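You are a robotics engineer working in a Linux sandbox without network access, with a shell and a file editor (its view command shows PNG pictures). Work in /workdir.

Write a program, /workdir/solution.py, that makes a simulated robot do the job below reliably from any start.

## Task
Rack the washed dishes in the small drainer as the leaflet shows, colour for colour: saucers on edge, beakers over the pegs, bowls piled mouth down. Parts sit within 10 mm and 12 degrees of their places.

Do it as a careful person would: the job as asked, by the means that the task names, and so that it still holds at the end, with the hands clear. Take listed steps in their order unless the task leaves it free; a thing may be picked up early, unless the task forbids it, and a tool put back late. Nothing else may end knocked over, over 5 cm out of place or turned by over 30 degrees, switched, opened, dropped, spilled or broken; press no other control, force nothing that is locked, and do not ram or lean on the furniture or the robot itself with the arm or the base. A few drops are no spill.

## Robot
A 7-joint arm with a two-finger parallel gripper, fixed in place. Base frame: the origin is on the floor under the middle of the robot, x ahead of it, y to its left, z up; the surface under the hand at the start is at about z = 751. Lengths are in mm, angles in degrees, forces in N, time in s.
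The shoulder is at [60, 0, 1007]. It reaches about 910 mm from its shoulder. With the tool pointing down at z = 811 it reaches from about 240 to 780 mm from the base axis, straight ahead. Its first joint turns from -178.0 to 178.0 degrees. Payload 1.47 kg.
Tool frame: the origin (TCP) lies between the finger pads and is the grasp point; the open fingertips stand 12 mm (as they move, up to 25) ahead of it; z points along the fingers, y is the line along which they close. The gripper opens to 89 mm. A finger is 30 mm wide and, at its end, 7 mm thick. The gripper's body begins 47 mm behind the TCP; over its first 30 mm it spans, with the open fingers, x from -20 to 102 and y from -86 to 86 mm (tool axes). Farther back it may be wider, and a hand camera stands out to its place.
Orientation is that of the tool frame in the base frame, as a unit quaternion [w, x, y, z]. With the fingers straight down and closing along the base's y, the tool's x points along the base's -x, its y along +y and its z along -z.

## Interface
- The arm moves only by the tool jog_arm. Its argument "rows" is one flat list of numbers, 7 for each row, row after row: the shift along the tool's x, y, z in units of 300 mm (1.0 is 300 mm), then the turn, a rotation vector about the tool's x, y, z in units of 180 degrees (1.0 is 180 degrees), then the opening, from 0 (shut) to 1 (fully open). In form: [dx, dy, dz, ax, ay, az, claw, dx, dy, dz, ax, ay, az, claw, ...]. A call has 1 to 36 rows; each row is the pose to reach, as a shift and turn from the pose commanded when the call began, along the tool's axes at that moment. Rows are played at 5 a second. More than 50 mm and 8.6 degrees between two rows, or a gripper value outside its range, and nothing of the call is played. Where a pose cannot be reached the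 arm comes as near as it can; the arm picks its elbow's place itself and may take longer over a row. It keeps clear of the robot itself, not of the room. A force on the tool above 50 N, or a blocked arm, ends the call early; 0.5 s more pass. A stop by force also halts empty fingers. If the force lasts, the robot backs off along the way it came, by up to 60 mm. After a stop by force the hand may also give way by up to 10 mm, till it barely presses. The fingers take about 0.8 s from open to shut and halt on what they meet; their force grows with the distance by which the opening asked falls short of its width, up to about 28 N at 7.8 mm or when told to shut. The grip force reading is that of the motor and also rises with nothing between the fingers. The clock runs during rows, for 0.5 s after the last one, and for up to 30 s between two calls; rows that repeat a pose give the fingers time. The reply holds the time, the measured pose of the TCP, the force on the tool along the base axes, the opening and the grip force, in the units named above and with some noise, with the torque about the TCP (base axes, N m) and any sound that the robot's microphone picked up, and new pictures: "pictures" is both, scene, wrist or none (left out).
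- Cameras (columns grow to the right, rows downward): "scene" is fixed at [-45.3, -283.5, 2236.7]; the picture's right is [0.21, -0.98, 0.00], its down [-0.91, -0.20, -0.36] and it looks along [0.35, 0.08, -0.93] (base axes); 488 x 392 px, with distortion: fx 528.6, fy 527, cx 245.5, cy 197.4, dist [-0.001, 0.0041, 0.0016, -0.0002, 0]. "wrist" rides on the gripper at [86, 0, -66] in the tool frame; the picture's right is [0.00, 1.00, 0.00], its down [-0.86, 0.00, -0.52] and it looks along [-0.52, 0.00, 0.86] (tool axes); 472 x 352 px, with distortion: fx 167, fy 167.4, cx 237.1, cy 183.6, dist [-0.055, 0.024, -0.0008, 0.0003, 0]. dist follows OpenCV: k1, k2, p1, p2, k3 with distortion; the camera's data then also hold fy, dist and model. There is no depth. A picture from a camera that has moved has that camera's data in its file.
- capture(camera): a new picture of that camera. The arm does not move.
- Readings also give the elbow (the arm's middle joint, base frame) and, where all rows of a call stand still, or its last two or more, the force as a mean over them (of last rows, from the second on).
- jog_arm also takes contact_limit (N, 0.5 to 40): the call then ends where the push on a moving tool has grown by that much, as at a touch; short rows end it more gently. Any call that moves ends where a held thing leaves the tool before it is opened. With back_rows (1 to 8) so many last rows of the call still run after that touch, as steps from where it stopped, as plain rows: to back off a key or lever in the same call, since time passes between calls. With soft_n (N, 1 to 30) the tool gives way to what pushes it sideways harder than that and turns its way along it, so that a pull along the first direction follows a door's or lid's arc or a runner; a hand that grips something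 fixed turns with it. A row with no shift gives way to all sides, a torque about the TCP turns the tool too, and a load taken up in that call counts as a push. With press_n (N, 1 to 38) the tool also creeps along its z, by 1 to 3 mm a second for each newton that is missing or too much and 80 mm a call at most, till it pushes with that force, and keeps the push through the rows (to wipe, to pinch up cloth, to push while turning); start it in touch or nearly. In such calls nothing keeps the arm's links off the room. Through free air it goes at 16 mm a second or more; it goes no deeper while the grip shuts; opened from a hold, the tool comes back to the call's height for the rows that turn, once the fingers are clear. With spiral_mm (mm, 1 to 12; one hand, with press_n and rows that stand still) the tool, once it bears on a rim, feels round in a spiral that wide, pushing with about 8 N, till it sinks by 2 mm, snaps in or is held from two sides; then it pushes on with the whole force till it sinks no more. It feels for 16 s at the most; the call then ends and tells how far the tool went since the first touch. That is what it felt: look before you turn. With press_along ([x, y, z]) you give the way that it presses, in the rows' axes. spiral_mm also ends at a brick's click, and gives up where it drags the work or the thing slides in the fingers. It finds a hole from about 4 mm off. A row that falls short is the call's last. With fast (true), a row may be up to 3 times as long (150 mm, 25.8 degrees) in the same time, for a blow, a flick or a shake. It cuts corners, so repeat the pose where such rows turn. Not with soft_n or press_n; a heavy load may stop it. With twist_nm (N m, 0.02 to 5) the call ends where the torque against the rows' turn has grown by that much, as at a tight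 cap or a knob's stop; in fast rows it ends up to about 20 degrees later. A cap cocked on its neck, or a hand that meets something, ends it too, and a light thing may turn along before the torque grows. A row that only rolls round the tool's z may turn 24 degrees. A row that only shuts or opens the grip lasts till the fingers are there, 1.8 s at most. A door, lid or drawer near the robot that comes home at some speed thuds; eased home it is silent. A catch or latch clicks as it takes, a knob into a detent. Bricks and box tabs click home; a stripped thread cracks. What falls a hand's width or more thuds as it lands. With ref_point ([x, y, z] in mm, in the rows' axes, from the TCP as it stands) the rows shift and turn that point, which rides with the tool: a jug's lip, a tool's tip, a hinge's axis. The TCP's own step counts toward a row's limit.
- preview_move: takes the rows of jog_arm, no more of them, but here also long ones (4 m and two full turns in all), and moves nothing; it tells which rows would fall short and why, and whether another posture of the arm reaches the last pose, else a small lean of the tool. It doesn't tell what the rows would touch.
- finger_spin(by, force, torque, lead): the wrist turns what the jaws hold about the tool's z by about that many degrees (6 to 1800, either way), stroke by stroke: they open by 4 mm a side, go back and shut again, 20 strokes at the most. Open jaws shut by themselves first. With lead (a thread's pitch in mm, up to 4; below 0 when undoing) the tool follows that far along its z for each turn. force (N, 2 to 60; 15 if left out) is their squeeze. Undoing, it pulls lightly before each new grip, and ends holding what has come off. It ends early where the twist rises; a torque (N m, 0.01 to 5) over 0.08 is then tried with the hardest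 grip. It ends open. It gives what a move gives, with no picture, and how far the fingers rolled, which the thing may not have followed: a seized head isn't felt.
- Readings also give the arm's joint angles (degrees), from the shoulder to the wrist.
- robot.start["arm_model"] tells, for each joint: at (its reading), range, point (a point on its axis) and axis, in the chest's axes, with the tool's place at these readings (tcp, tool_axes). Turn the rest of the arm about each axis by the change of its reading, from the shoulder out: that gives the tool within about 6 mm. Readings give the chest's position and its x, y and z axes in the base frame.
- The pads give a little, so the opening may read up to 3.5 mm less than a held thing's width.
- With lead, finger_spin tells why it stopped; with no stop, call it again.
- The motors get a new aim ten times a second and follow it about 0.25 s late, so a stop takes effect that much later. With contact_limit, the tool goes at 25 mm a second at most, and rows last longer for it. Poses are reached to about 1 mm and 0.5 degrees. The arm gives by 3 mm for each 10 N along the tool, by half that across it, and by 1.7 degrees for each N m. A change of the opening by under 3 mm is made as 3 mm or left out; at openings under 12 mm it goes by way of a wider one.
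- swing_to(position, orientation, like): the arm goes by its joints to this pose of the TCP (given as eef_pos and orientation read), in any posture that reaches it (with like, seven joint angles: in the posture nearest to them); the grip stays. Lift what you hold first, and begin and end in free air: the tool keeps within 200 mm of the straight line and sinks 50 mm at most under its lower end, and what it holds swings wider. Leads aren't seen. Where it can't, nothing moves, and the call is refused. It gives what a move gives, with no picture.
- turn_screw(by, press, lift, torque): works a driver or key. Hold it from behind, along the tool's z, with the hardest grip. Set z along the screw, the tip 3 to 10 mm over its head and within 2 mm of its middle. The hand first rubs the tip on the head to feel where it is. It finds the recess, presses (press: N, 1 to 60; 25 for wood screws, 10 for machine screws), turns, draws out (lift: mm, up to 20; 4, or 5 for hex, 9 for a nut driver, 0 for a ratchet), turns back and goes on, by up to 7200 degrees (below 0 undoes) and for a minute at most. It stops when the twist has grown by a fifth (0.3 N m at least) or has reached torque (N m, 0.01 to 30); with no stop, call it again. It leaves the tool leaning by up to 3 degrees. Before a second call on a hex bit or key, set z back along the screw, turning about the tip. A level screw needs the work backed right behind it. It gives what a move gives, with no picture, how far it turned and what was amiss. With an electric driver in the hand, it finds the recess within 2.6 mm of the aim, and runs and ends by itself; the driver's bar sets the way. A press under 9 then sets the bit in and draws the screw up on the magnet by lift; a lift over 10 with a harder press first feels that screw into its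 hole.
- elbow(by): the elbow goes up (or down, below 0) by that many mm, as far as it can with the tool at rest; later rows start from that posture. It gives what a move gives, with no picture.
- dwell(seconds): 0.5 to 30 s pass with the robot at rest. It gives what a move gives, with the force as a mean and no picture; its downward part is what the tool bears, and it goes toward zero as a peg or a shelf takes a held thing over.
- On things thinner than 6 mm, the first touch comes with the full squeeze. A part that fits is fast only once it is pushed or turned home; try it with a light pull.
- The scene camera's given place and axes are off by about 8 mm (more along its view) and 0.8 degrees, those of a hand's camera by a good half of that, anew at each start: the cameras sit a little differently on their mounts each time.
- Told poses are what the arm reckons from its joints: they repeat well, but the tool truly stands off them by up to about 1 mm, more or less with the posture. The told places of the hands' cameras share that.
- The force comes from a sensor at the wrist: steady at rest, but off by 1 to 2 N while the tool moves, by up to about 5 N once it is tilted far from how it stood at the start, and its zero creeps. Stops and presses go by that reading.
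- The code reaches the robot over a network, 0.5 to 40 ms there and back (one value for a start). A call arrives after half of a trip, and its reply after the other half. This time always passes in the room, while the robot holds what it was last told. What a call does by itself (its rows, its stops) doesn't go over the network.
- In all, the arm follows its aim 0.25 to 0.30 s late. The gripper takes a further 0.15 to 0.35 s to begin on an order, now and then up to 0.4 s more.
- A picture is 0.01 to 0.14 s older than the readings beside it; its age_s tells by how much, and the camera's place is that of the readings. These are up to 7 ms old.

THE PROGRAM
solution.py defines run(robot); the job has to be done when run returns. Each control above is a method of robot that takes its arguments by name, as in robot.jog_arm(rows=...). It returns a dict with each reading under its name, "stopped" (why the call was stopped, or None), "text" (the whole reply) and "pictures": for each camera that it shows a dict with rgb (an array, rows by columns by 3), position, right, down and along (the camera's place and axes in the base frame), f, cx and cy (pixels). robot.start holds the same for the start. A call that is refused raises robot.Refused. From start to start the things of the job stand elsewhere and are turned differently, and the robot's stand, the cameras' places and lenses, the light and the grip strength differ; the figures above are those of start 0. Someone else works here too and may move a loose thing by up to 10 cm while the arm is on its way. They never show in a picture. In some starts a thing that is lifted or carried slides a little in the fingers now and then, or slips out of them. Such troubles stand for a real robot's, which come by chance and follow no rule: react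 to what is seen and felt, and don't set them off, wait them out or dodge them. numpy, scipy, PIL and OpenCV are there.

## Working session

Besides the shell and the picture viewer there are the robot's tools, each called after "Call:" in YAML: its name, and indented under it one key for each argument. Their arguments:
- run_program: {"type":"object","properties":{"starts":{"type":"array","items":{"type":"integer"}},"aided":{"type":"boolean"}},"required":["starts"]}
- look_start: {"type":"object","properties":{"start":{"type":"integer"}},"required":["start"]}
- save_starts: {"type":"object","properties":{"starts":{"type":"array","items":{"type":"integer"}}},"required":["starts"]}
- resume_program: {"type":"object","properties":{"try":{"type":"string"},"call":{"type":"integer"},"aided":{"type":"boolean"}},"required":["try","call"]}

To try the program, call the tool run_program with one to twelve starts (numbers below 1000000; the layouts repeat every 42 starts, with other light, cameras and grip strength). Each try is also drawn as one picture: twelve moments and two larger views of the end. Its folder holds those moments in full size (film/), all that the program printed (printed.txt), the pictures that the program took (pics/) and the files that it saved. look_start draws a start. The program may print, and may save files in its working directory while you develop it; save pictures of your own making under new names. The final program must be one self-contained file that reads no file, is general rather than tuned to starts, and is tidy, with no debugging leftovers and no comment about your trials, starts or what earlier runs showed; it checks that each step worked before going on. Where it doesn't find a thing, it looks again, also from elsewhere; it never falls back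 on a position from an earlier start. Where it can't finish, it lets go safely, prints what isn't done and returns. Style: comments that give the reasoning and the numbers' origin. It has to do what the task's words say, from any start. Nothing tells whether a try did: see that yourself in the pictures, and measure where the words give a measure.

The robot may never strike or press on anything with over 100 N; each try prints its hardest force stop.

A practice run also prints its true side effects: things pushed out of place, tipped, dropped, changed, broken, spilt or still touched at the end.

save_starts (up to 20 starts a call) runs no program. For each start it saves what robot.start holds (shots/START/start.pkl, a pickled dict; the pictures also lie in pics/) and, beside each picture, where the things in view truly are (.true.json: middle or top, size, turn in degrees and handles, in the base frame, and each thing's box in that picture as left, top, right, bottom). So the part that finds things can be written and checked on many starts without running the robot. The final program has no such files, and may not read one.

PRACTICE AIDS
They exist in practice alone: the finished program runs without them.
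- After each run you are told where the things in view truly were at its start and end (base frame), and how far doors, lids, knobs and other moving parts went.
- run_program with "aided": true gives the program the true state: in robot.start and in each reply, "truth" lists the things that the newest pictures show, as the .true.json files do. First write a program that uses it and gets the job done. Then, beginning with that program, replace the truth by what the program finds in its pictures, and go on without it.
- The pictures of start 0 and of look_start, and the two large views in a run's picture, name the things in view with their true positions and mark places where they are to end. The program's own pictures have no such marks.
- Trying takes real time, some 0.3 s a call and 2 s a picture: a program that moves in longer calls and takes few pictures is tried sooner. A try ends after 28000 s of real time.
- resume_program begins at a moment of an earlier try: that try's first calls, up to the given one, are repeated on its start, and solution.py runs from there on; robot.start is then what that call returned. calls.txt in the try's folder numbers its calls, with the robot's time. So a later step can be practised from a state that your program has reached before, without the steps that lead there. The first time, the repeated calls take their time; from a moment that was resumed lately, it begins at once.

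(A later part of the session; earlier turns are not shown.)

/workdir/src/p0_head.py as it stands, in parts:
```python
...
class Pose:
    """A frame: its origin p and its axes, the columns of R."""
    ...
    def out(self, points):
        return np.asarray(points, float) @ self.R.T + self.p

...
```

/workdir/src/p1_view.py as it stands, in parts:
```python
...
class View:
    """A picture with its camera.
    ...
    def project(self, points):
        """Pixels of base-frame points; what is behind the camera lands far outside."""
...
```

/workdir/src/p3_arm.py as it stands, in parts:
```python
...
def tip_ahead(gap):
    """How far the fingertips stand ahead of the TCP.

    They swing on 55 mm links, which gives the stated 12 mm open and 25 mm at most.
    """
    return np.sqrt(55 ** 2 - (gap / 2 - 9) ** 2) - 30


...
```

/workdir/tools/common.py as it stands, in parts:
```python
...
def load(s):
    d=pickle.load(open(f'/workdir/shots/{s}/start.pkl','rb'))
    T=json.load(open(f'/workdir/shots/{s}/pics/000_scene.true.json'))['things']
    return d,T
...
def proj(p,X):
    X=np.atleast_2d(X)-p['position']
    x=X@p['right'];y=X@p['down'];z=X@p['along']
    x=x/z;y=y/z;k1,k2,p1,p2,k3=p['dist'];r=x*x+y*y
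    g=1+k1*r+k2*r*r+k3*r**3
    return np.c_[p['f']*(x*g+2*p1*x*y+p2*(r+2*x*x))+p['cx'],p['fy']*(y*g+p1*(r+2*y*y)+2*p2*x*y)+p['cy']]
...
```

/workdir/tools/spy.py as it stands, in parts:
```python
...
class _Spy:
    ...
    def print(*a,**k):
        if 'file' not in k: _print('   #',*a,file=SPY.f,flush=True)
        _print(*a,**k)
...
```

Call:
run_program:
  starts: [1,2,3,4,5,6,7,9,10,21]
  aided: true

```text
start 1: the program crashed; ended at 60 s after 34 calls; force stops 0; side effects: none; picture: runs/009_start1/film.png
truly, at the start (base frame, mm): small steel drainer middle [296.0, 412.0, 800.0], turned -31.0 degrees; orange saucer middle [-68.0, 581.0, 772.0], turned -31.0 degrees; green saucer middle [53.0, 510.0, 772.0], turned 9.0 degrees; orange saucer middle [128.0, 638.0, 772.0], turned 49.0 degrees; green saucer middle [7.0, 709.0, 772.0], turned 89.0 degrees; blue beaker middle [599.0, 413.0, 799.0], turned -34.0 degrees; blue beaker middle [672.0, 364.0, 799.0], turned -9.0 degrees; blue beaker middle [745.0, 314.0, 799.0], turned 16.0 degrees; blue beaker middle [689.0, 231.0, 799.0], turned 41.0 degrees; white dip bowl middle [561.0, 306.0, 783.0], turned -34.0 degrees; red dip bowl middle [491.0, 225.0, 783.0], turned -34.0 degrees; yellow dip bowl middle [605.0, 155.0, 783.0], turned -34.0 degrees; cream tray middle [610.0, 273.0, 762.0], turned -34.0 degrees
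truly, at the end (base frame, mm): small steel drainer middle [296.0, 412.0, 800.0], turned -31.0 degrees; orange saucer middle [-68.0, 581.0, 772.0], turned -31.0 degrees; green saucer middle [53.0, 510.0, 772.0], turned 9.0 degrees; orange saucer middle [128.0, 638.0, 772.0], turned 49.0 degrees; green saucer middle [7.0, 709.0, 772.0], turned 89.0 degrees; blue beaker middle [214.0, 527.0, 819.0], turned -1.0 degrees; blue beaker middle [289.0, 483.0, 819.0], turned 24.0 degrees; blue beaker middle [743.0, 314.0, 799.0], turned 15.0 degrees; blue beaker middle [689.0, 231.0, 799.0], turned 41.0 degrees; white dip bowl middle [561.0, 306.0, 783.0], turned -34.0 degrees; red dip bowl middle [491.0, 225.0, 783.0], turned -34.0 degrees; yellow dip bowl middle [605.0, 155.0, 783.0], turned -34.0 degrees; cream tray middle [610.0, 273.0, 762.0], turned -34.0 degrees; blue scouring sponge middle [853.0, 393.0, 765.0]; small white bowl middle [885.0, 557.0, 931.0], turned 70.0 degrees; mint green pan middle [873.0, 550.0, 893.0], turned -148.0 degrees
Traceback (most recent call last):
  File "solution.py", line 447, in attempt
    try: return f(*a)
                ~^^^^
  File "solution.py", line 460, in beaker
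    A.move(at(G,160),at(P,160),P.shifted(72*Z),rest=1);snap('beaker')
    ~~~~~~^^^^^^^^^^^^^^^^^^^^^^^^^^^^^^^^^^^^^^^^^^^^
  File "solution.py", line 405, in move
    raise Setback(self.reading["stopped"] or "the arm fell short of its aim")
<run_path>.Setback: stopped in row 6: the held thing left the tool; the commanded pose is now the measured one

During handling of the above exception, another exception occurred:

Traceback (most recent call last):
  File "solution.py", line 520, in run
    try: _run(SPY)
         ~~~~^^^^^
  File "solution.py", line 463, in run
    for t,x in zip(B,(-129,-43,43,129)): attempt(beaker,t,x)
                                         ~~~~~~~^^^^^^^^^^^^
  File "solution.py", line 449, in attempt
    except Setback as e: lost(e);return
                         ~~~~^^^
  File "solution.py", line 437, in lost
    dbg('LOST',e);robot.dwell(seconds=2);snap('e');r=robot.capture(camera='scene')
                                         ~~~~^^^^^
  File "solution.py", line 432, in snap
    dbg(name,[(t['name'][:9],D.into(t['centre']).round().tolist(),t['tilt']) for t in r['truth'] if name in t['name']])
                                                                  ~^^^^^^^^
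KeyError: 'tilt'

start 2: the program ran to its end; ended at 241 s after 143 calls; force stops 0; side effects: none; picture: runs/009_start2/film.png
truly, at the start (base frame, mm): small steel drainer middle [411.0, -26.0, 789.0], turned -90.0 degrees; orange saucer middle [370.0, 374.0, 761.0], turned -90.0 degrees; green saucer middle [371.0, 234.0, 761.0], turned -50.0 degrees; orange saucer middle [519.0, 235.0, 761.0], turned -10.0 degrees; green saucer middle [518.0, 375.0, 761.0], turned 30.0 degrees; blue beaker middle [563.0, -272.0, 788.0], turned -90.0 degrees; blue beaker middle [564.0, -360.0, 788.0], turned -65.0 degrees; blue beaker middle [564.0, -448.0, 788.0], turned -40.0 degrees; blue beaker middle [464.0, -448.0, 788.0], turned -15.0 degrees; white dip bowl middle [453.0, -300.0, 772.0], turned -90.0 degrees; red dip bowl middle [347.0, -289.0, 772.0], turned -90.0 degrees; yellow dip bowl middle [354.0, -423.0, 772.0], turned -90.0 degrees; cream tray middle [454.0, -360.0, 751.0], turned -90.0 degrees
truly, at the end (base frame, mm): small steel drainer middle [411.0, -26.0, 789.0], turned -90.0 degrees; orange saucer middle [353.0, 109.0, 811.0], turned -173.0 degrees; green saucer middle [352.0, 71.0, 812.0], turned -108.0 degrees; orange saucer middle [353.0, 33.0, 812.0], turned -7.0 degrees; green saucer middle [353.0, -4.0, 812.0], turned -1.0 degrees; blue beaker middle [467.0, 103.0, 808.0], turned -50.0 degrees; blue beaker middle [467.0, 16.0, 808.0], turned -27.0 degrees; blue beaker middle [467.0, -70.0, 808.0], turned -7.0 degrees; blue beaker middle [467.0, -155.0, 808.0], turned 12.0 degrees; white dip bowl middle [357.0, -119.0, 792.0], turned -74.0 degrees; red dip bowl middle [357.0, -118.0, 805.0], turned -72.0 degrees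; yellow dip bowl middle [357.0, -118.0, 818.0], turned -56.0 degrees; grey tray middle [444.0, 305.0, 751.0], turned -90.0 degrees

start 3: the program ran to its end; ended at 236 s after 139 calls; force stops 0; side effects: none; picture: runs/009_start3/film.png
truly, at the start (base frame, mm): small steel drainer middle [375.0, 109.0, 799.0], turned -87.0 degrees; orange saucer middle [313.0, 506.0, 771.0], turned -87.0 degrees; green saucer middle [321.0, 367.0, 771.0], turned -47.0 degrees; orange saucer middle [469.0, 375.0, 771.0], turned -7.0 degrees; green saucer middle [461.0, 515.0, 771.0], turned 33.0 degrees; blue beaker middle [538.0, -129.0, 798.0], turned -87.0 degrees; blue beaker middle [543.0, -217.0, 798.0], turned -62.0 degrees; blue beaker middle [548.0, -305.0, 798.0], turned -37.0 degrees; blue beaker middle [448.0, -310.0, 798.0], turned -12.0 degrees; white dip bowl middle [430.0, -163.0, 782.0], turned -87.0 degrees; red dip bowl middle [324.0, -157.0, 782.0], turned -87.0 degrees; yellow dip bowl middle [337.0, -291.0, 782.0], turned -87.0 degrees; grey tray middle [391.0, 441.0, 761.0], turned -87.0 degrees
truly, at the end (base frame, mm): small steel drainer middle [375.0, 109.0, 799.0], turned -87.0 degrees; orange saucer middle [310.0, 240.0, 821.0], turned -168.0 degrees; green saucer middle [311.0, 203.0, 822.0], turned -118.0 degrees; orange saucer middle [313.0, 166.0, 823.0], turned 1.0 degrees; green saucer middle [315.0, 127.0, 822.0], turned 0.0 degrees; blue beaker middle [424.0, 241.0, 818.0], turned -40.0 degrees; blue beaker middle [429.0, 155.0, 818.0], turned -15.0 degrees; blue beaker middle [432.0, 69.0, 818.0], turned 6.0 degrees; blue beaker middle [439.0, -17.0, 818.0], turned 24.0 degrees; white dip bowl middle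 [326.0, 15.0, 802.0], turned -59.0 degrees; red dip bowl middle [327.0, 15.0, 815.0], turned -53.0 degrees; yellow dip bowl middle [325.0, 14.0, 828.0], turned -37.0 degrees; grey tray middle [391.0, 441.0, 761.0], turned -87.0 degrees

start 4: the program ran to its end; ended at 241 s after 143 calls; force stops 0; side effects: none; picture: runs/009_start4/film.png
truly, at the start (base frame, mm): small steel drainer middle [392.0, 79.0, 800.0], turned -76.0 degrees; orange saucer middle [260.0, 459.0, 772.0], turned -76.0 degrees; green saucer middle [293.0, 323.0, 772.0], turned -36.0 degrees; orange saucer middle [437.0, 358.0, 772.0], turned 4.0 degrees; green saucer middle [404.0, 494.0, 772.0], turned 44.0 degrees; blue beaker middle [589.0, -135.0, 798.0], turned -78.0 degrees; blue beaker middle [607.0, -221.0, 798.0], turned -53.0 degrees; blue beaker middle [625.0, -307.0, 798.0], turned -28.0 degrees; blue beaker middle [528.0, -328.0, 798.0], turned -3.0 degrees; white dip bowl middle [487.0, -185.0, 782.0], turned -78.0 degrees; red dip bowl middle [381.0, -195.0, 782.0], turned -78.0 degrees; yellow dip bowl middle [415.0, -325.0, 782.0], turned -78.0 degrees; cream tray middle [499.0, -244.0, 761.0], turned -78.0 degrees; blue scouring sponge middle [766.0, -334.0, 764.0]
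truly, at the end (base frame, mm): small steel drainer middle [392.0, 79.0, 800.0], turned -76.0 degrees; orange saucer middle [303.0, 197.0, 822.0], turned -161.0 degrees; green saucer middle [312.0, 160.0, 822.0], turned -103.0 degrees; orange saucer middle [321.0, 123.0, 823.0], turned 9.0 degrees; green saucer middle [331.0, 87.0, 823.0], turned 13.0 degrees; blue beaker middle [414.0, 218.0, 818.0], turned -32.0 degrees; blue beaker middle [436.0, 134.0, 818.0], turned -14.0 degrees; blue beaker middle [458.0, 51.0, 818.0], turned 8.0 degrees; blue beaker middle [478.0, -32.0, 818.0], turned 28.0 degrees; white dip bowl middle [362.0, -22.0, 802.0], turned -59.0 degrees; red dip bowl middle [363.0, -23.0, 815.0], turned -52.0 degrees; yellow dip bowl middle [362.0, -23.0, 828.0], turned -39.0 degrees; grey tray middle [348.0, 408.0, 761.0], turned -76.0 degrees

start 5: the program crashed; ended at 130 s after 82 calls; force stops 0; side effects: none; picture: runs/009_start5/film.png
truly, at the start (base frame, mm): small steel drainer middle [398.0, 311.0, 800.0], turned -42.0 degrees; orange saucer middle [76.0, 552.0, 772.0], turned -42.0 degrees; green saucer middle [180.0, 458.0, 772.0], turned -2.0 degrees; orange saucer middle [279.0, 567.0, 772.0], turned 38.0 degrees; green saucer middle [176.0, 661.0, 772.0], turned 78.0 degrees; blue beaker middle [697.0, 241.0, 799.0], turned -46.0 degrees; blue beaker middle [758.0, 177.0, 799.0], turned -21.0 degrees; blue beaker middle [819.0, 113.0, 799.0], turned 4.0 degrees; blue beaker middle [746.0, 45.0, 799.0], turned 29.0 degrees; white dip bowl middle [637.0, 145.0, 783.0], turned -46.0 degrees; red dip bowl middle [552.0, 81.0, 783.0], turned -46.0 degrees; yellow dip bowl middle [649.0, -12.0, 783.0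], turned -46.0 degrees; cream tray middle [678.0, 101.0, 762.0], turned -46.0 degrees
truly, at the end (base frame, mm): small steel drainer middle [398.0, 311.0, 800.0], turned -42.0 degrees; orange saucer middle [76.0, 552.0, 772.0], turned -42.0 degrees; green saucer middle [180.0, 458.0, 772.0], turned -2.0 degrees; orange saucer middle [279.0, 567.0, 772.0], turned 38.0 degrees; green saucer middle [176.0, 661.0, 772.0], turned 78.0 degrees; blue beaker middle [340.0, 440.0, 819.0], turned -15.0 degrees; blue beaker middle [404.0, 382.0, 819.0], turned 6.0 degrees; blue beaker middle [468.0, 324.0, 819.0], turned 33.0 degrees; blue beaker middle [532.0, 266.0, 819.0], turned 54.0 degrees; white dip bowl middle [430.0, 209.0, 803.0], turned -25.0 degrees; red dip bowl middle [431.0, 209.0, 816.0], turned -26.0 degrees; yellow dip bowl middle [658.0, -8.0, 783.0], turned -48.0 degrees; cream tray middle [678.0, 101.0, 762.0], turned -46.0 degrees; blue scouring sponge middle [939.0, 179.0, 765.0]
Traceback (most recent call last):
  File "solution.py", line 447, in attempt
    try: return f(*a)
                ~^^^^
  File "solution.py", line 471, in bowl
    A.move(at(G,135),at(P,135),rest=1);snap(n+' dip')
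    ~~~~~~^^^^^^^^^^^^^^^^^^^^^^^^^^^^
  File "solution.py", line 405, in move
    raise Setback(self.reading["stopped"] or "the arm fell short of its aim")
<run_path>.Setback: stopped in row 5: the held thing left the tool; the commanded pose is now the measured one

During handling of the above exception, another exception occurred:

Traceback (most recent call last):
  File "solution.py", line 520, in run
    try: _run(SPY)
         ~~~~^^^^^
  File "solution.py", line 474, in run
    for k,n in enumerate(('white','red','yellow')): attempt(bowl,k,n)
                                                    ~~~~~~~^^^^^^^^^^
  File "solution.py", line 449, in attempt
    except Setback as e: lost(e);return
                         ~~~~^^^
  File "solution.py", line 437, in lost
    dbg('LOST',e);robot.dwell(seconds=2);snap('e');r=robot.capture(camera='scene')
                                         ~~~~^^^^^
  File "solution.py", line 432, in snap
    dbg(name,[(t['name'][:9],D.into(t['centre']).round().tolist(),t['tilt']) for t in r['truth'] if name in t['name']])
                                                                  ~^^^^^^^^
KeyError: 'tilt'

start 6: the program ran to its end; ended at 235 s after 139 calls; force stops 0; side effects: none; picture: runs/009_start6/film.png
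truly, at the start (base frame, mm): small steel drainer middle [384.0, 356.0, 803.0], turned -53.0 degrees; orange saucer middle [111.0, 651.0, 775.0], turned -53.0 degrees; green saucer middle [195.0, 539.0, 775.0], turned -13.0 degrees; orange saucer middle [313.0, 629.0, 775.0], turned 27.0 degrees; green saucer middle [229.0, 740.0, 775.0], turned 67.0 degrees; blue beaker middle [653.0, 250.0, 802.0], turned -53.0 degrees; blue beaker middle [706.0, 180.0, 802.0], turned -28.0 degrees; blue beaker middle [759.0, 110.0, 802.0], turned -3.0 degrees; blue beaker middle [680.0, 49.0, 802.0], turned 22.0 degrees; white dip bowl middle [582.0, 161.0, 786.0], turned -53.0 degrees; red dip bowl middle [490.0, 107.0, 786.0], turned -53.0 degrees; yellow dip bowl middle [576.0, 3.0, 786.0], turned -53.0 degrees; grey tray middle [212.0, 640.0, 765.0], turned -53.0 degrees
truly, at the end (base frame, mm): small steel drainer middle [384.0, 356.0, 803.0], turned -53.0 degrees; orange saucer middle [256.0, 429.0, 827.0], turned -141.0 degrees; green saucer middle [279.0, 398.0, 826.0], turned -70.0 degrees; orange saucer middle [301.0, 368.0, 826.0], turned 32.0 degrees; green saucer middle [325.0, 338.0, 826.0], turned 34.0 degrees; blue beaker middle [351.0, 492.0, 822.0], turned -16.0 degrees; blue beaker middle [402.0, 424.0, 822.0], turned 8.0 degrees; blue beaker middle [456.0, 357.0, 822.0], turned 30.0 degrees; blue beaker middle [506.0, 287.0, 822.0], turned 48.0 degrees; white dip bowl middle [397.0, 251.0, 806.0], turned -33.0 degrees; red dip bowl middle [397.0, 250.0, 819.0], turned -30.0 degrees; yellow dip bowl middle [397.0, 251.0, 832.0], turned -16.0 degrees; grey tray middle [212.0, 640.0, 765.0], turned -53.0 degrees

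start 7: the program ran to its end; ended at 236 s after 139 calls; force stops 0; side effects: none; picture: runs/009_start7/film.png
truly, at the start (base frame, mm): small steel drainer middle [412.0, 268.0, 787.0], turned -50.0 degrees; orange saucer middle [126.0, 551.0, 759.0], turned -50.0 degrees; green saucer middle [215.0, 443.0, 759.0], turned -10.0 degrees; orange saucer middle [329.0, 538.0, 759.0], turned 30.0 degrees; green saucer middle [240.0, 645.0, 759.0], turned 70.0 degrees; blue beaker middle [691.0, 162.0, 786.0], turned -54.0 degrees; blue beaker middle [743.0, 91.0, 786.0], turned -29.0 degrees; blue beaker middle [795.0, 21.0, 786.0], turned -4.0 degrees; blue beaker middle [715.0, -39.0, 786.0], turned 21.0 degrees; white dip bowl middle [619.0, 74.0, 770.0], turned -54.0 degrees; red dip bowl middle [526.0, 21.0, 770.0], turned -54.0 degrees; yellow dip bowl middle [611.0, -83.0, 770.0], turned -54.0 degrees; cream tray middle [654.0, 26.0, 749.0], turned -54.0 degrees
truly, at the end (base frame, mm): small steel drainer middle [412.0, 268.0, 787.0], turned -50.0 degrees; orange saucer middle [280.0, 336.0, 811.0], turned -138.0 degrees; green saucer middle [305.0, 305.0, 810.0], turned -80.0 degrees; orange saucer middle [329.0, 277.0, 810.0], turned 32.0 degrees; green saucer middle [354.0, 248.0, 810.0], turned 38.0 degrees; blue beaker middle [373.0, 402.0, 806.0], turned -19.0 degrees; blue beaker middle [429.0, 336.0, 806.0], turned 6.0 degrees; blue beaker middle [484.0, 271.0, 806.0], turned 27.0 degrees; blue beaker middle [539.0, 204.0, 806.0], turned 48.0 degrees; white dip bowl middle [430.0, 162.0, 790.0], turned -36.0 degrees; red dip bowl middle [431.0, 162.0, 803.0], turned -32.0 degrees; yellow dip bowl middle [430.0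, 162.0, 816.0], turned -22.0 degrees; grey tray middle [228.0, 544.0, 749.0], turned -50.0 degrees

start 9: the program crashed; ended at 141 s after 88 calls; force stops 0; side effects: none; picture: runs/009_start9/film.png
truly, at the start (base frame, mm): small steel drainer middle [176.0, 432.0, 800.0], turned -31.0 degrees; orange saucer middle [-187.0, 609.0, 772.0], turned -30.0 degrees; green saucer middle [-66.0, 538.0, 772.0], turned 10.0 degrees; orange saucer middle [9.0, 665.0, 772.0], turned 50.0 degrees; green saucer middle [-112.0, 736.0, 772.0], turned 90.0 degrees; blue beaker middle [458.0, 428.0, 799.0], turned -31.0 degrees; blue beaker middle [533.0, 383.0, 799.0], turned -6.0 degrees; blue beaker middle [609.0, 338.0, 799.0], turned 19.0 degrees; blue beaker middle [558.0, 252.0, 799.0], turned 44.0 degrees; white dip bowl middle [425.0, 319.0, 783.0], turned -31.0 degrees; red dip bowl middle [361.0, 235.0, 783.0], turned -31.0 degrees; yellow dip bowl middle [479.0, 171.0, 783.0], turned -31.0 degrees; grey tray middle [-89.0, 637.0, 762.0], turned -30.0 degrees
truly, at the end (base frame, mm): small steel drainer middle [176.0, 432.0, 800.0], turned -31.0 degrees; orange saucer middle [-187.0, 609.0, 772.0], turned -30.0 degrees; green saucer middle [-66.0, 538.0, 772.0], turned 10.0 degrees; orange saucer middle [9.0, 665.0, 772.0], turned 50.0 degrees; green saucer middle [-112.0, 736.0, 772.0], turned 90.0 degrees; blue beaker middle [95.0, 547.0, 819.0], turned 9.0 degrees; blue beaker middle [168.0, 503.0, 819.0], turned 33.0 degrees; blue beaker middle [242.0, 458.0, 819.0], turned 55.0 degrees; blue beaker middle [316.0, 414.0, 819.0], turned 75.0 degrees; white dip bowl middle [228.0, 339.0, 803.0], turned -9.0 degrees; red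 dip bowl middle [227.0, 339.0, 816.0], turned -5.0 degrees; yellow dip bowl middle [227.0, 339.0, 829.0], turned 11.0 degrees; grey tray middle [-89.0, 637.0, 762.0], turned -30.0 degrees; fork middle [-466.0, 725.0, 767.0], turned -35.0 degrees; fork middle [-427.0, 772.0, 767.0], turned -22.0 degrees; sponge middle [-339.0, 824.0, 772.0]
Traceback (most recent call last):
  File "solution.py", line 447, in attempt
    try: return f(*a)
                ~^^^^
  File "solution.py", line 486, in saucer
    A.opening=18;A.move(at(A.aim,180),at(pre,180),pre,rest=1);snap('saucer');still(t)
                 ~~~~~~^^^^^^^^^^^^^^^^^^^^^^^^^^^^^^^^^^^^^^
  File "solution.py", line 405, in move
    raise Setback(self.reading["stopped"] or "the arm fell short of its aim")
<run_path>.Setback: the arm fell short of its aim

During handling of the above exception, another exception occurred:

Traceback (most recent call last):
  File "solution.py", line 520, in run
    try: _run(SPY)
         ~~~~^^^^^
  File "solution.py", line 492, in run
    for t,x in zip(S,(-130,-92,-54,-16)): attempt(saucer,t,x)
                                          ~~~~~~~^^^^^^^^^^^^
  File "solution.py", line 449, in attempt
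    except Setback as e: lost(e);return
                         ~~~~^^^
  File "solution.py", line 437, in lost
    dbg('LOST',e);robot.dwell(seconds=2);snap('e');r=robot.capture(camera='scene')
                                         ~~~~^^^^^
  File "solution.py", line 432, in snap
    dbg(name,[(t['name'][:9],D.into(t['centre']).round().tolist(),t['tilt']) for t in r['truth'] if name in t['name']])
                                                                  ~^^^^^^^^
KeyError: 'tilt'

start 10: the program ran to its end; ended at 241 s after 143 calls; force stops 0; side effects: none; picture: runs/009_start10/film.png
truly, at the start (base frame, mm): small steel drainer middle [462.0, 260.0, 800.0], turned -60.0 degrees; orange saucer middle [227.0, 585.0, 772.0], turned -60.0 degrees; green saucer middle [297.0, 465.0, 772.0], turned -20.0 degrees; orange saucer middle [425.0, 539.0, 772.0], turned 20.0 degrees; green saucer middle [354.0, 660.0, 772.0], turned 60.0 degrees; blue beaker middle [728.0, 107.0, 798.0], turned -62.0 degrees; blue beaker middle [769.0, 29.0, 798.0], turned -37.0 degrees; blue beaker middle [811.0, -49.0, 798.0], turned -12.0 degrees; blue beaker middle [722.0, -96.0, 798.0], turned 13.0 degrees; white dip bowl middle [644.0, 31.0, 782.0], turned -62.0 degrees; red dip bowl middle [545.0, -8.0, 782.0], turned -62.0 degrees; yellow dip bowl middle [613.0, -124.0, 782.0], turned -62.0 degrees; grey tray middle [326.0, 562.0, 761.0], turned -60.0 degrees
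truly, at the end (base frame, mm): small steel drainer middle [462.0, 260.0, 800.0], turned -60.0 degrees; orange saucer middle [344.0, 348.0, 823.0], turned -145.0 degrees; green saucer middle [363.0, 314.0, 822.0], turned -91.0 degrees; orange saucer middle [382.0, 282.0, 823.0], turned 25.0 degrees; green saucer middle [400.0, 249.0, 823.0], turned 29.0 degrees; blue beaker middle [447.0, 401.0, 818.0], turned -26.0 degrees; blue beaker middle [490.0, 326.0, 818.0], turned -1.0 degrees; blue beaker middle [533.0, 252.0, 818.0], turned 19.0 degrees; blue beaker middle [576.0, 177.0, 818.0], turned 39.0 degrees; white dip bowl middle [461.0, 154.0, 802.0], turned -44.0 degrees; red dip bowl middle [462.0, 154.0, 815.0], turned -39.0 degrees; yellow dip bowl middle [460.0, 153.0, 828.0], turned -32.0 degrees; grey tray middle [326.0, 562.0, 761.0], turned -60.0 degrees

start 21: the program crashed; ended at 172 s after 103 calls; force stops 0; side effects: none; picture: runs/009_start21/film.png
truly, at the start (base frame, mm): small steel drainer middle [454.0, 351.0, 802.0], turned -60.0 degrees; orange saucer middle [218.0, 676.0, 774.0], turned -60.0 degrees; green saucer middle [289.0, 555.0, 774.0], turned -20.0 degrees; orange saucer middle [416.0, 630.0, 774.0], turned 20.0 degrees; green saucer middle [345.0, 751.0, 774.0], turned 60.0 degrees; blue beaker middle [704.0, 199.0, 801.0], turned -59.0 degrees; blue beaker middle [750.0, 124.0, 801.0], turned -34.0 degrees; blue beaker middle [796.0, 49.0, 801.0], turned -9.0 degrees; blue beaker middle [710.0, -3.0, 801.0], turned 16.0 degrees; white dip bowl middle [625.0, 118.0, 785.0], turned -59.0 degrees; red dip bowl middle [528.0, 73.0, 785.0], turned -59.0 degrees; yellow dip bowl middle [603.0,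 -38.0, 785.0], turned -59.0 degrees; grey tray middle [317.0, 653.0, 764.0], turned -60.0 degrees
truly, at the end (base frame, mm): small steel drainer middle [454.0, 351.0, 802.0], turned -60.0 degrees; orange saucer middle [336.0, 439.0, 825.0], turned -148.0 degrees; green saucer middle [289.0, 555.0, 774.0], turned -20.0 degrees; orange saucer middle [416.0, 630.0, 774.0], turned 20.0 degrees; green saucer middle [345.0, 751.0, 774.0], turned 60.0 degrees; blue beaker middle [437.0, 491.0, 821.0], turned -23.0 degrees; blue beaker middle [481.0, 416.0, 821.0], turned 1.0 degrees; blue beaker middle [523.0, 342.0, 821.0], turned 24.0 degrees; blue beaker middle [568.0, 268.0, 821.0], turned 44.0 degrees; white dip bowl middle [453.0, 245.0, 805.0], turned -39.0 degrees; yellow dip bowl middle [453.0, 244.0, 831.0], turned -23.0 degrees; grey tray middle [317.0, 653.0, 764.0], turned -60.0 degrees; sponge middle [190.0, 938.0, 774.0]; fork middle [87.0, 936.0, 768.0], turned -52.0 degrees; fork middle [31.0, 914.0, 768.0], turned -65.0 degrees; pink plate middle [367.0, 972.0, 775.0], turned -60.0 degrees
Traceback (most recent call last):
  File "solution.py", line 447, in attempt
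    try: return f(*a)
                ~^^^^
  File "solution.py", line 487, in saucer
    A.move(G,contact_limit=5);A.grip(0);A.move(G.shifted(35*Z),rest=1);snap('saucer')
    ~~~~~~^^^^^^^^^^^^^^^^^^^
  File "solution.py", line 405, in move
    raise Setback(self.reading["stopped"] or "the arm fell short of its aim")
<run_path>.Setback: stopped in row 2: the force on the tool changed by as much as was asked; the commanded pose now lies on the row's line, as far along as the tool got

During handling of the above exception, another exception occurred:

Traceback (most recent call last):
  File "solution.py", line 520, in run
    try: _run(SPY)
         ~~~~^^^^^
  File "solution.py", line 492, in run
    for t,x in zip(S,(-130,-92,-54,-16)): attempt(saucer,t,x)
                                          ~~~~~~~^^^^^^^^^^^^
  File "solution.py", line 449, in attempt
    except Setback as e: lost(e);return
                         ~~~~^^^
  File "solution.py", line 437, in lost
    dbg('LOST',e);robot.dwell(seconds=2);snap('e');r=robot.capture(camera='scene')
                                         ~~~~^^^^^
  File "solution.py", line 432, in snap
    dbg(name,[(t['name'][:9],D.into(t['centre']).round().tolist(),t['tilt']) for t in r['truth'] if name in t['name']])
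                                                                  ~^^^^^^^^
KeyError: 'tilt'
```

```bash
cd /workdir; for s in 1 5 9 21; do echo == $s; grep -v -E 'capture|\[\(' runs/009_start$s/trace.txt | tail -5 | cut -c1-250; done; grep -h MOVED runs/009*/trace.txt; for s in 2 3 4 6 7 10; do grep '\. saucer' runs/009_start$s/trace.txt | tail -1 | sed "s/\.0//g; s/'[a-z ]*', //g"; done; python3 - <<'E'
import pickle,numpy as np
from scipy.spatial.transform import Rotation as R
# slides: change of the held thing's middle in the tool frame between the lift picture and the hover picture
for s in (1,2,3,4,5,6,7,9,10,21):
    L=pickle.load(open(f'runs/009_start{s}/log.pkl','rb'));prev=None;out=[]
    for i,r in enumerate(L):
        if 'eef_pos' in r:
            last=r
            if r['finger_force']<5: prev=None
        elif last['finger_force']>5 and r['truth']:
            t=min(r['truth'],key=lambda t:np.linalg.norm(np.subtract(t['centre'],last['eef_pos']))+1000*('tray' in t['name'] or 'drainer' in t['name']))
            c=R.from_quat(np.roll(last['orientation'],-1)).inv().apply(np.subtract(t['centre'],last['eef_pos']))
            if prev is not None and np.linalg.norm(c-prev)>2.2: out.append((i,t['name'],(c-prev).round(1).tolist(),t['tilt']))
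            prev=c
    print(s,out)
E
```

```text
== 1
29 jog_a 3 t 54.7 [738.7, 312.1, 824.7] F [0.3, 0.0, 1.9] gap 57.3 26.3 J [28, 51, -5, 71, 7, 37, -3] 
30 jog_a 2 t 55.7 [738.3, 311.5, 849.7] F [0.0, -0.1, -0.5] gap 57.3 26.0 J [28, 49, -6, 71, 6, 39, -3] 
32 jog_a 20 t 57.6 [708.0, 321.0, 938.6] F [0.2, -0.2, -0.4] gap 0.0 13.0 J [30, 38, -5, 74, 5, 47, -3] stopped in row 6: the held thing left the tool; the commanded pose is now the measured one heard: thud
   . LOST stopped in row 6: the held thing left the tool; the commanded pose is now the measured one
33 dwell 0 t 60.1 [708.1, 321.2, 938.7] F [0.0, -0.1, -0.4] gap 0.0 21.3 J [30, 38, -5, 74, 4, 47, -3] 
== 5
77 jog_a 3 t 125.3 [649.1, -12.0, 821.1] F [-0.3, 0.0, 0.1] gap 40.4 26.9 J [5, 32, -7, 97, 5, 50, -3] 
78 jog_a 2 t 126.3 [648.2, -11.7, 846.0] F [-0.3, 0.2, -0.3] gap 40.4 26.7 J [5, 29, -8, 97, 5, 52, -3] 
80 jog_a 15 t 127.8 [621.9, 14.8, 913.6] F [0.1, 0.5, -0.1] gap 12.0 2.6 J [8, 20, -7, 99, 2, 60, -2] stopped in row 5: the held thing left the tool; the commanded pose is now the measured one
   . LOST stopped in row 5: the held thing left the tool; the commanded pose is now the measured one
81 dwell 0 t 130.3 [622.4, 15.1, 913.8] F [0.1, 0.0, 0.0] gap 0.0 22.0 J [8, 20, -7, 99, 2, 60, -2] 
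== 9
84 jog_a 3 t 132.7 [227.2, 337.4, 915.3] F [-0.6, 0.2, -0.5] gap 56.4 0.0 J [50, -14, 12, 140, 3, 53, -3] 
   . azimuth -120
86 jog_a 27 t 138.1 [-237.2, 559.0, 960.2] F [-0.4, 0.1, -0.2] gap 18.3 0.0 J [105, 52, 53, 61, -73, 105, 32]  out of reach, approached as far as the arm can: row 20 (row 20: the arm would meet the robot's body; short by 6.0 mm and 1.0 degrees)
   . LOST the arm fell short of its aim
87 dwell 0 t 140.6 [-237.4, 558.5, 960.3] F [-0.1, -0.1, 0.1] gap 18.3 0.2 J [105, 52, 53, 62, -73, 105, 32] 
== 21
   . azimuth -135
99 jog_a 28 t 166.9 [207.7, 576.6, 815.5] F [-0.6, 1.3, 1.2] gap 17.9 0.0 J [69, 47, 28, 84, -61, 81, 44] 
101 jog_a 2 t 169.2 [229.7, 571.2, 790.0] F [-0.6, 1.3, 1.3] gap 17.9 0.1 J [66, 49, 29, 85, -64, 79, 45] stopped in row 2: TOUCH
   . LOST stopped in row 2: the force on the tool changed by as much as was asked; the commanded pose now lies on the row's line, as far along as the tool got
102 dwell 0 t 171.7 [230.4, 570.7, 790.0] F [-0.7, 1.4, 1.2] gap 17.9 0.0 J [66, 49, 29, 86, -64, 79, 45] 
   . MOVED blue beaker [354. 150.  19.] [352. 110.  19.]
   . MOVED red dip bowl [263. -64.   4.] [295.  -1.   4.]
   . MOVED blue beaker [343. 136.  19.] [317. 120.  19.]
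   . saucer [([-135, -58, 43], 84), ([-97, -59, 44], 85), ([-59, -58, 44], 85), ([-22, -58, 44], 86)]
   . saucer [([-134, -58, 42], 82), ([-97, -59, 43], 85), ([-60, -59, 44], 89), ([-21, -59, 43], 85)]
   . saucer [([-136, -58, 43], 85), ([-98, -58, 43], 84), ([-60, -58, 44], 86), ([-23, -57, 44], 86)]
   . saucer [([-135, -58, 44], 87), ([-97, -59, 43], 84), ([-60, -59, 43], 86), ([-21, -58, 43], 86)]
   . saucer [([-137, -57, 44], 88), ([-97, -58, 43], 84), ([-60, -58, 43], 85), ([-22, -57, 43], 84)]
   . saucer [([-135, -58, 44], 86), ([-96, -59, 43], 85), ([-59, -58, 44], 87), ([-21, -59, 44], 86)]
1 [(9, 'blue beaker', [-0.1, -0.5, 4.9], 180), (34, 'blue beaker', [-19.1, 22.5, 114.4], 180)]
2 [(9, 'blue beaker', [-0.1, -1.0, 5.6], 180)]
3 [(93, 'orange saucer', [2.5, 0.7, 8.0], 91), (121, 'orange saucer', [0.4, 0.1, 2.9], 91)]
4 []
5 []
6 [(45, 'blue beaker', [0.4, -0.5, 3.8], 180)]
7 [(93, 'orange saucer', [-2.3, -1.3, 4.8], 91), (132, 'green saucer', [-0.9, -1.5, -1.8], 91)]
9 []
10 []
21 []
```

```bash
cd /workdir
cat > tools/hue.py <<'E'
from common import *
import collections
S=collections.defaultdict(list)
def add(p,T):
    hsv=cv2.cvtColor(p['rgb'].astype(np.float32)/255,cv2.COLOR_RGB2HSV)
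    for t in T:
        n=t['name']
        if not any(k in n for k in('saucer','beaker','dip')) or t['tilt'] not in(0,180): continue
        r,z={'saucer':(45,8),'beaker':(20,30),'bowl':(30,5)}[n.split()[-1]]
        P=np.array([[np.cos(a)*r*k,np.sin(a)*r*k,z] for a in np.arange(0,6.28,.4) for k in(.5,1)])+t['centre']
        u=proj(p,P).round().astype(int)
        if u.min()<5 or u[:,0].max()>465 or u[:,1].max()>205 or np.linalg.norm(P[0]-p['position'])>500: continue
        S[n]+=list(hsv[u[:,1],u[:,0]])
for s in range(30):
    d,T=load(s);add(d['pictures']['wrist'],T)
for f in glob.glob('/workdir/runs/00[79]*/log.pkl'):
    for r in pickle.load(open(f,'rb'))[:60]:
        if 'wrist' in r.get('pictures',{}): add(r['pictures']['wrist'],r['truth'])
for n,v in S.items():
    v=np.array(v);v[:,0]=(v[:,0]+60)%360-60;q=[1,5,50,95,99]
    print(n,len(v),np.percentile(v[:,0],q).round(),np.percentile(v[:,1],q).round(2),np.percentile(v[:,2],q).round(2))
exec(open('/workdir/src/p0_head.py').read()+open('/workdir/src/p1_view.py').read()+open('/workdir/src/p3_arm.py').read())
def blocks(gap):
    s,t=gap/2,tip_ahead(gap)
    B=[((-15,15,s,s+7,t),(-15,15,s,s+13,t-40)),((-12,12,s+1,s+19,t-40),(-17,17,s,s+36,t-52)),((-17,17,s,s+38,t-52),(-19,19,8,58,-90))]
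    B+=[tuple((a,b,-d,-c,z) for a,b,c,d,z in e) for e in B]
    B+=[((-38,38,-50,50,-72),(-45,45,-55,55,-250))]
    return [np.array([(x,y,f[4]) for f in e for x in f[:2] for y in f[2:4]]) for e in B]
C=pickle.load(open('/workdir/v/cal.pkl','rb'));L=pickle.load(open('/workdir/runs/008_start8/log.pkl','rb'));ims=[]
for i in (0,9,71,129,135,140):
    r=L[max(i-1,0)];v=View(L[i]['pictures']['wrist'],C[8][2]);P=Pose(r['eef_pos'],Rotation.from_quat(np.roll(r['orientation'],-1)).as_matrix())
    im=np.ascontiguousarray((255*(v.rgb/255)**.7).astype(np.uint8)[:,:,::-1])
    for b in blocks(r['finger_gap'])[:6]: cv2.polylines(im,[cv2.convexHull(np.int32(v.project(P.out(b))))],True,(0,0,255),1)
    cv2.polylines(im,[np.int32(v.project(P.out([[38,y,-72] for y in range(-50,51,10)])))],False,(0,255,0),1)
    ims.append(im)
cv2.imwrite('/workdir/v/a.png',np.vstack([np.hstack(ims[:3]),np.hstack(ims[3:])]))
E
python3 tools/hue.py
```

```text
blue beaker 3040 [214. 216. 221. 225. 227.] [0.25 0.53 0.68 0.79 0.83] [0.37 0.5  0.78 0.93 0.95]
white dip bowl 1664 [-60. -16.  67. 213. 287.] [0.   0.02 0.06 0.15 0.2 ] [0.29 0.4  0.8  1.   1.  ]
red dip bowl 1088 [-6. -4.  2. 15. 40.] [0.13 0.24 0.76 0.9  1.  ] [0.34 0.45 0.77 0.97 1.  ]
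yellow dip bowl 544 [28. 38. 49. 55. 60.] [0.21 0.36 0.76 0.91 0.98] [0.49 0.65 0.86 1.   1.  ]
orange saucer 2528 [ 6.  9. 15. 21. 23.] [0.47 0.57 0.84 1.   1.  ] [0.69 0.76 0.93 1.   1.  ]
green saucer 2144 [62. 68. 73. 81. 83.] [0.44 0.52 0.76 0.91 0.95] [0.54 0.6  0.78 0.99 1.  ]/workdir/tools/hue.py:11: RuntimeWarning: invalid value encountered in cast
  u=proj(p,P).round().astype(int)
```

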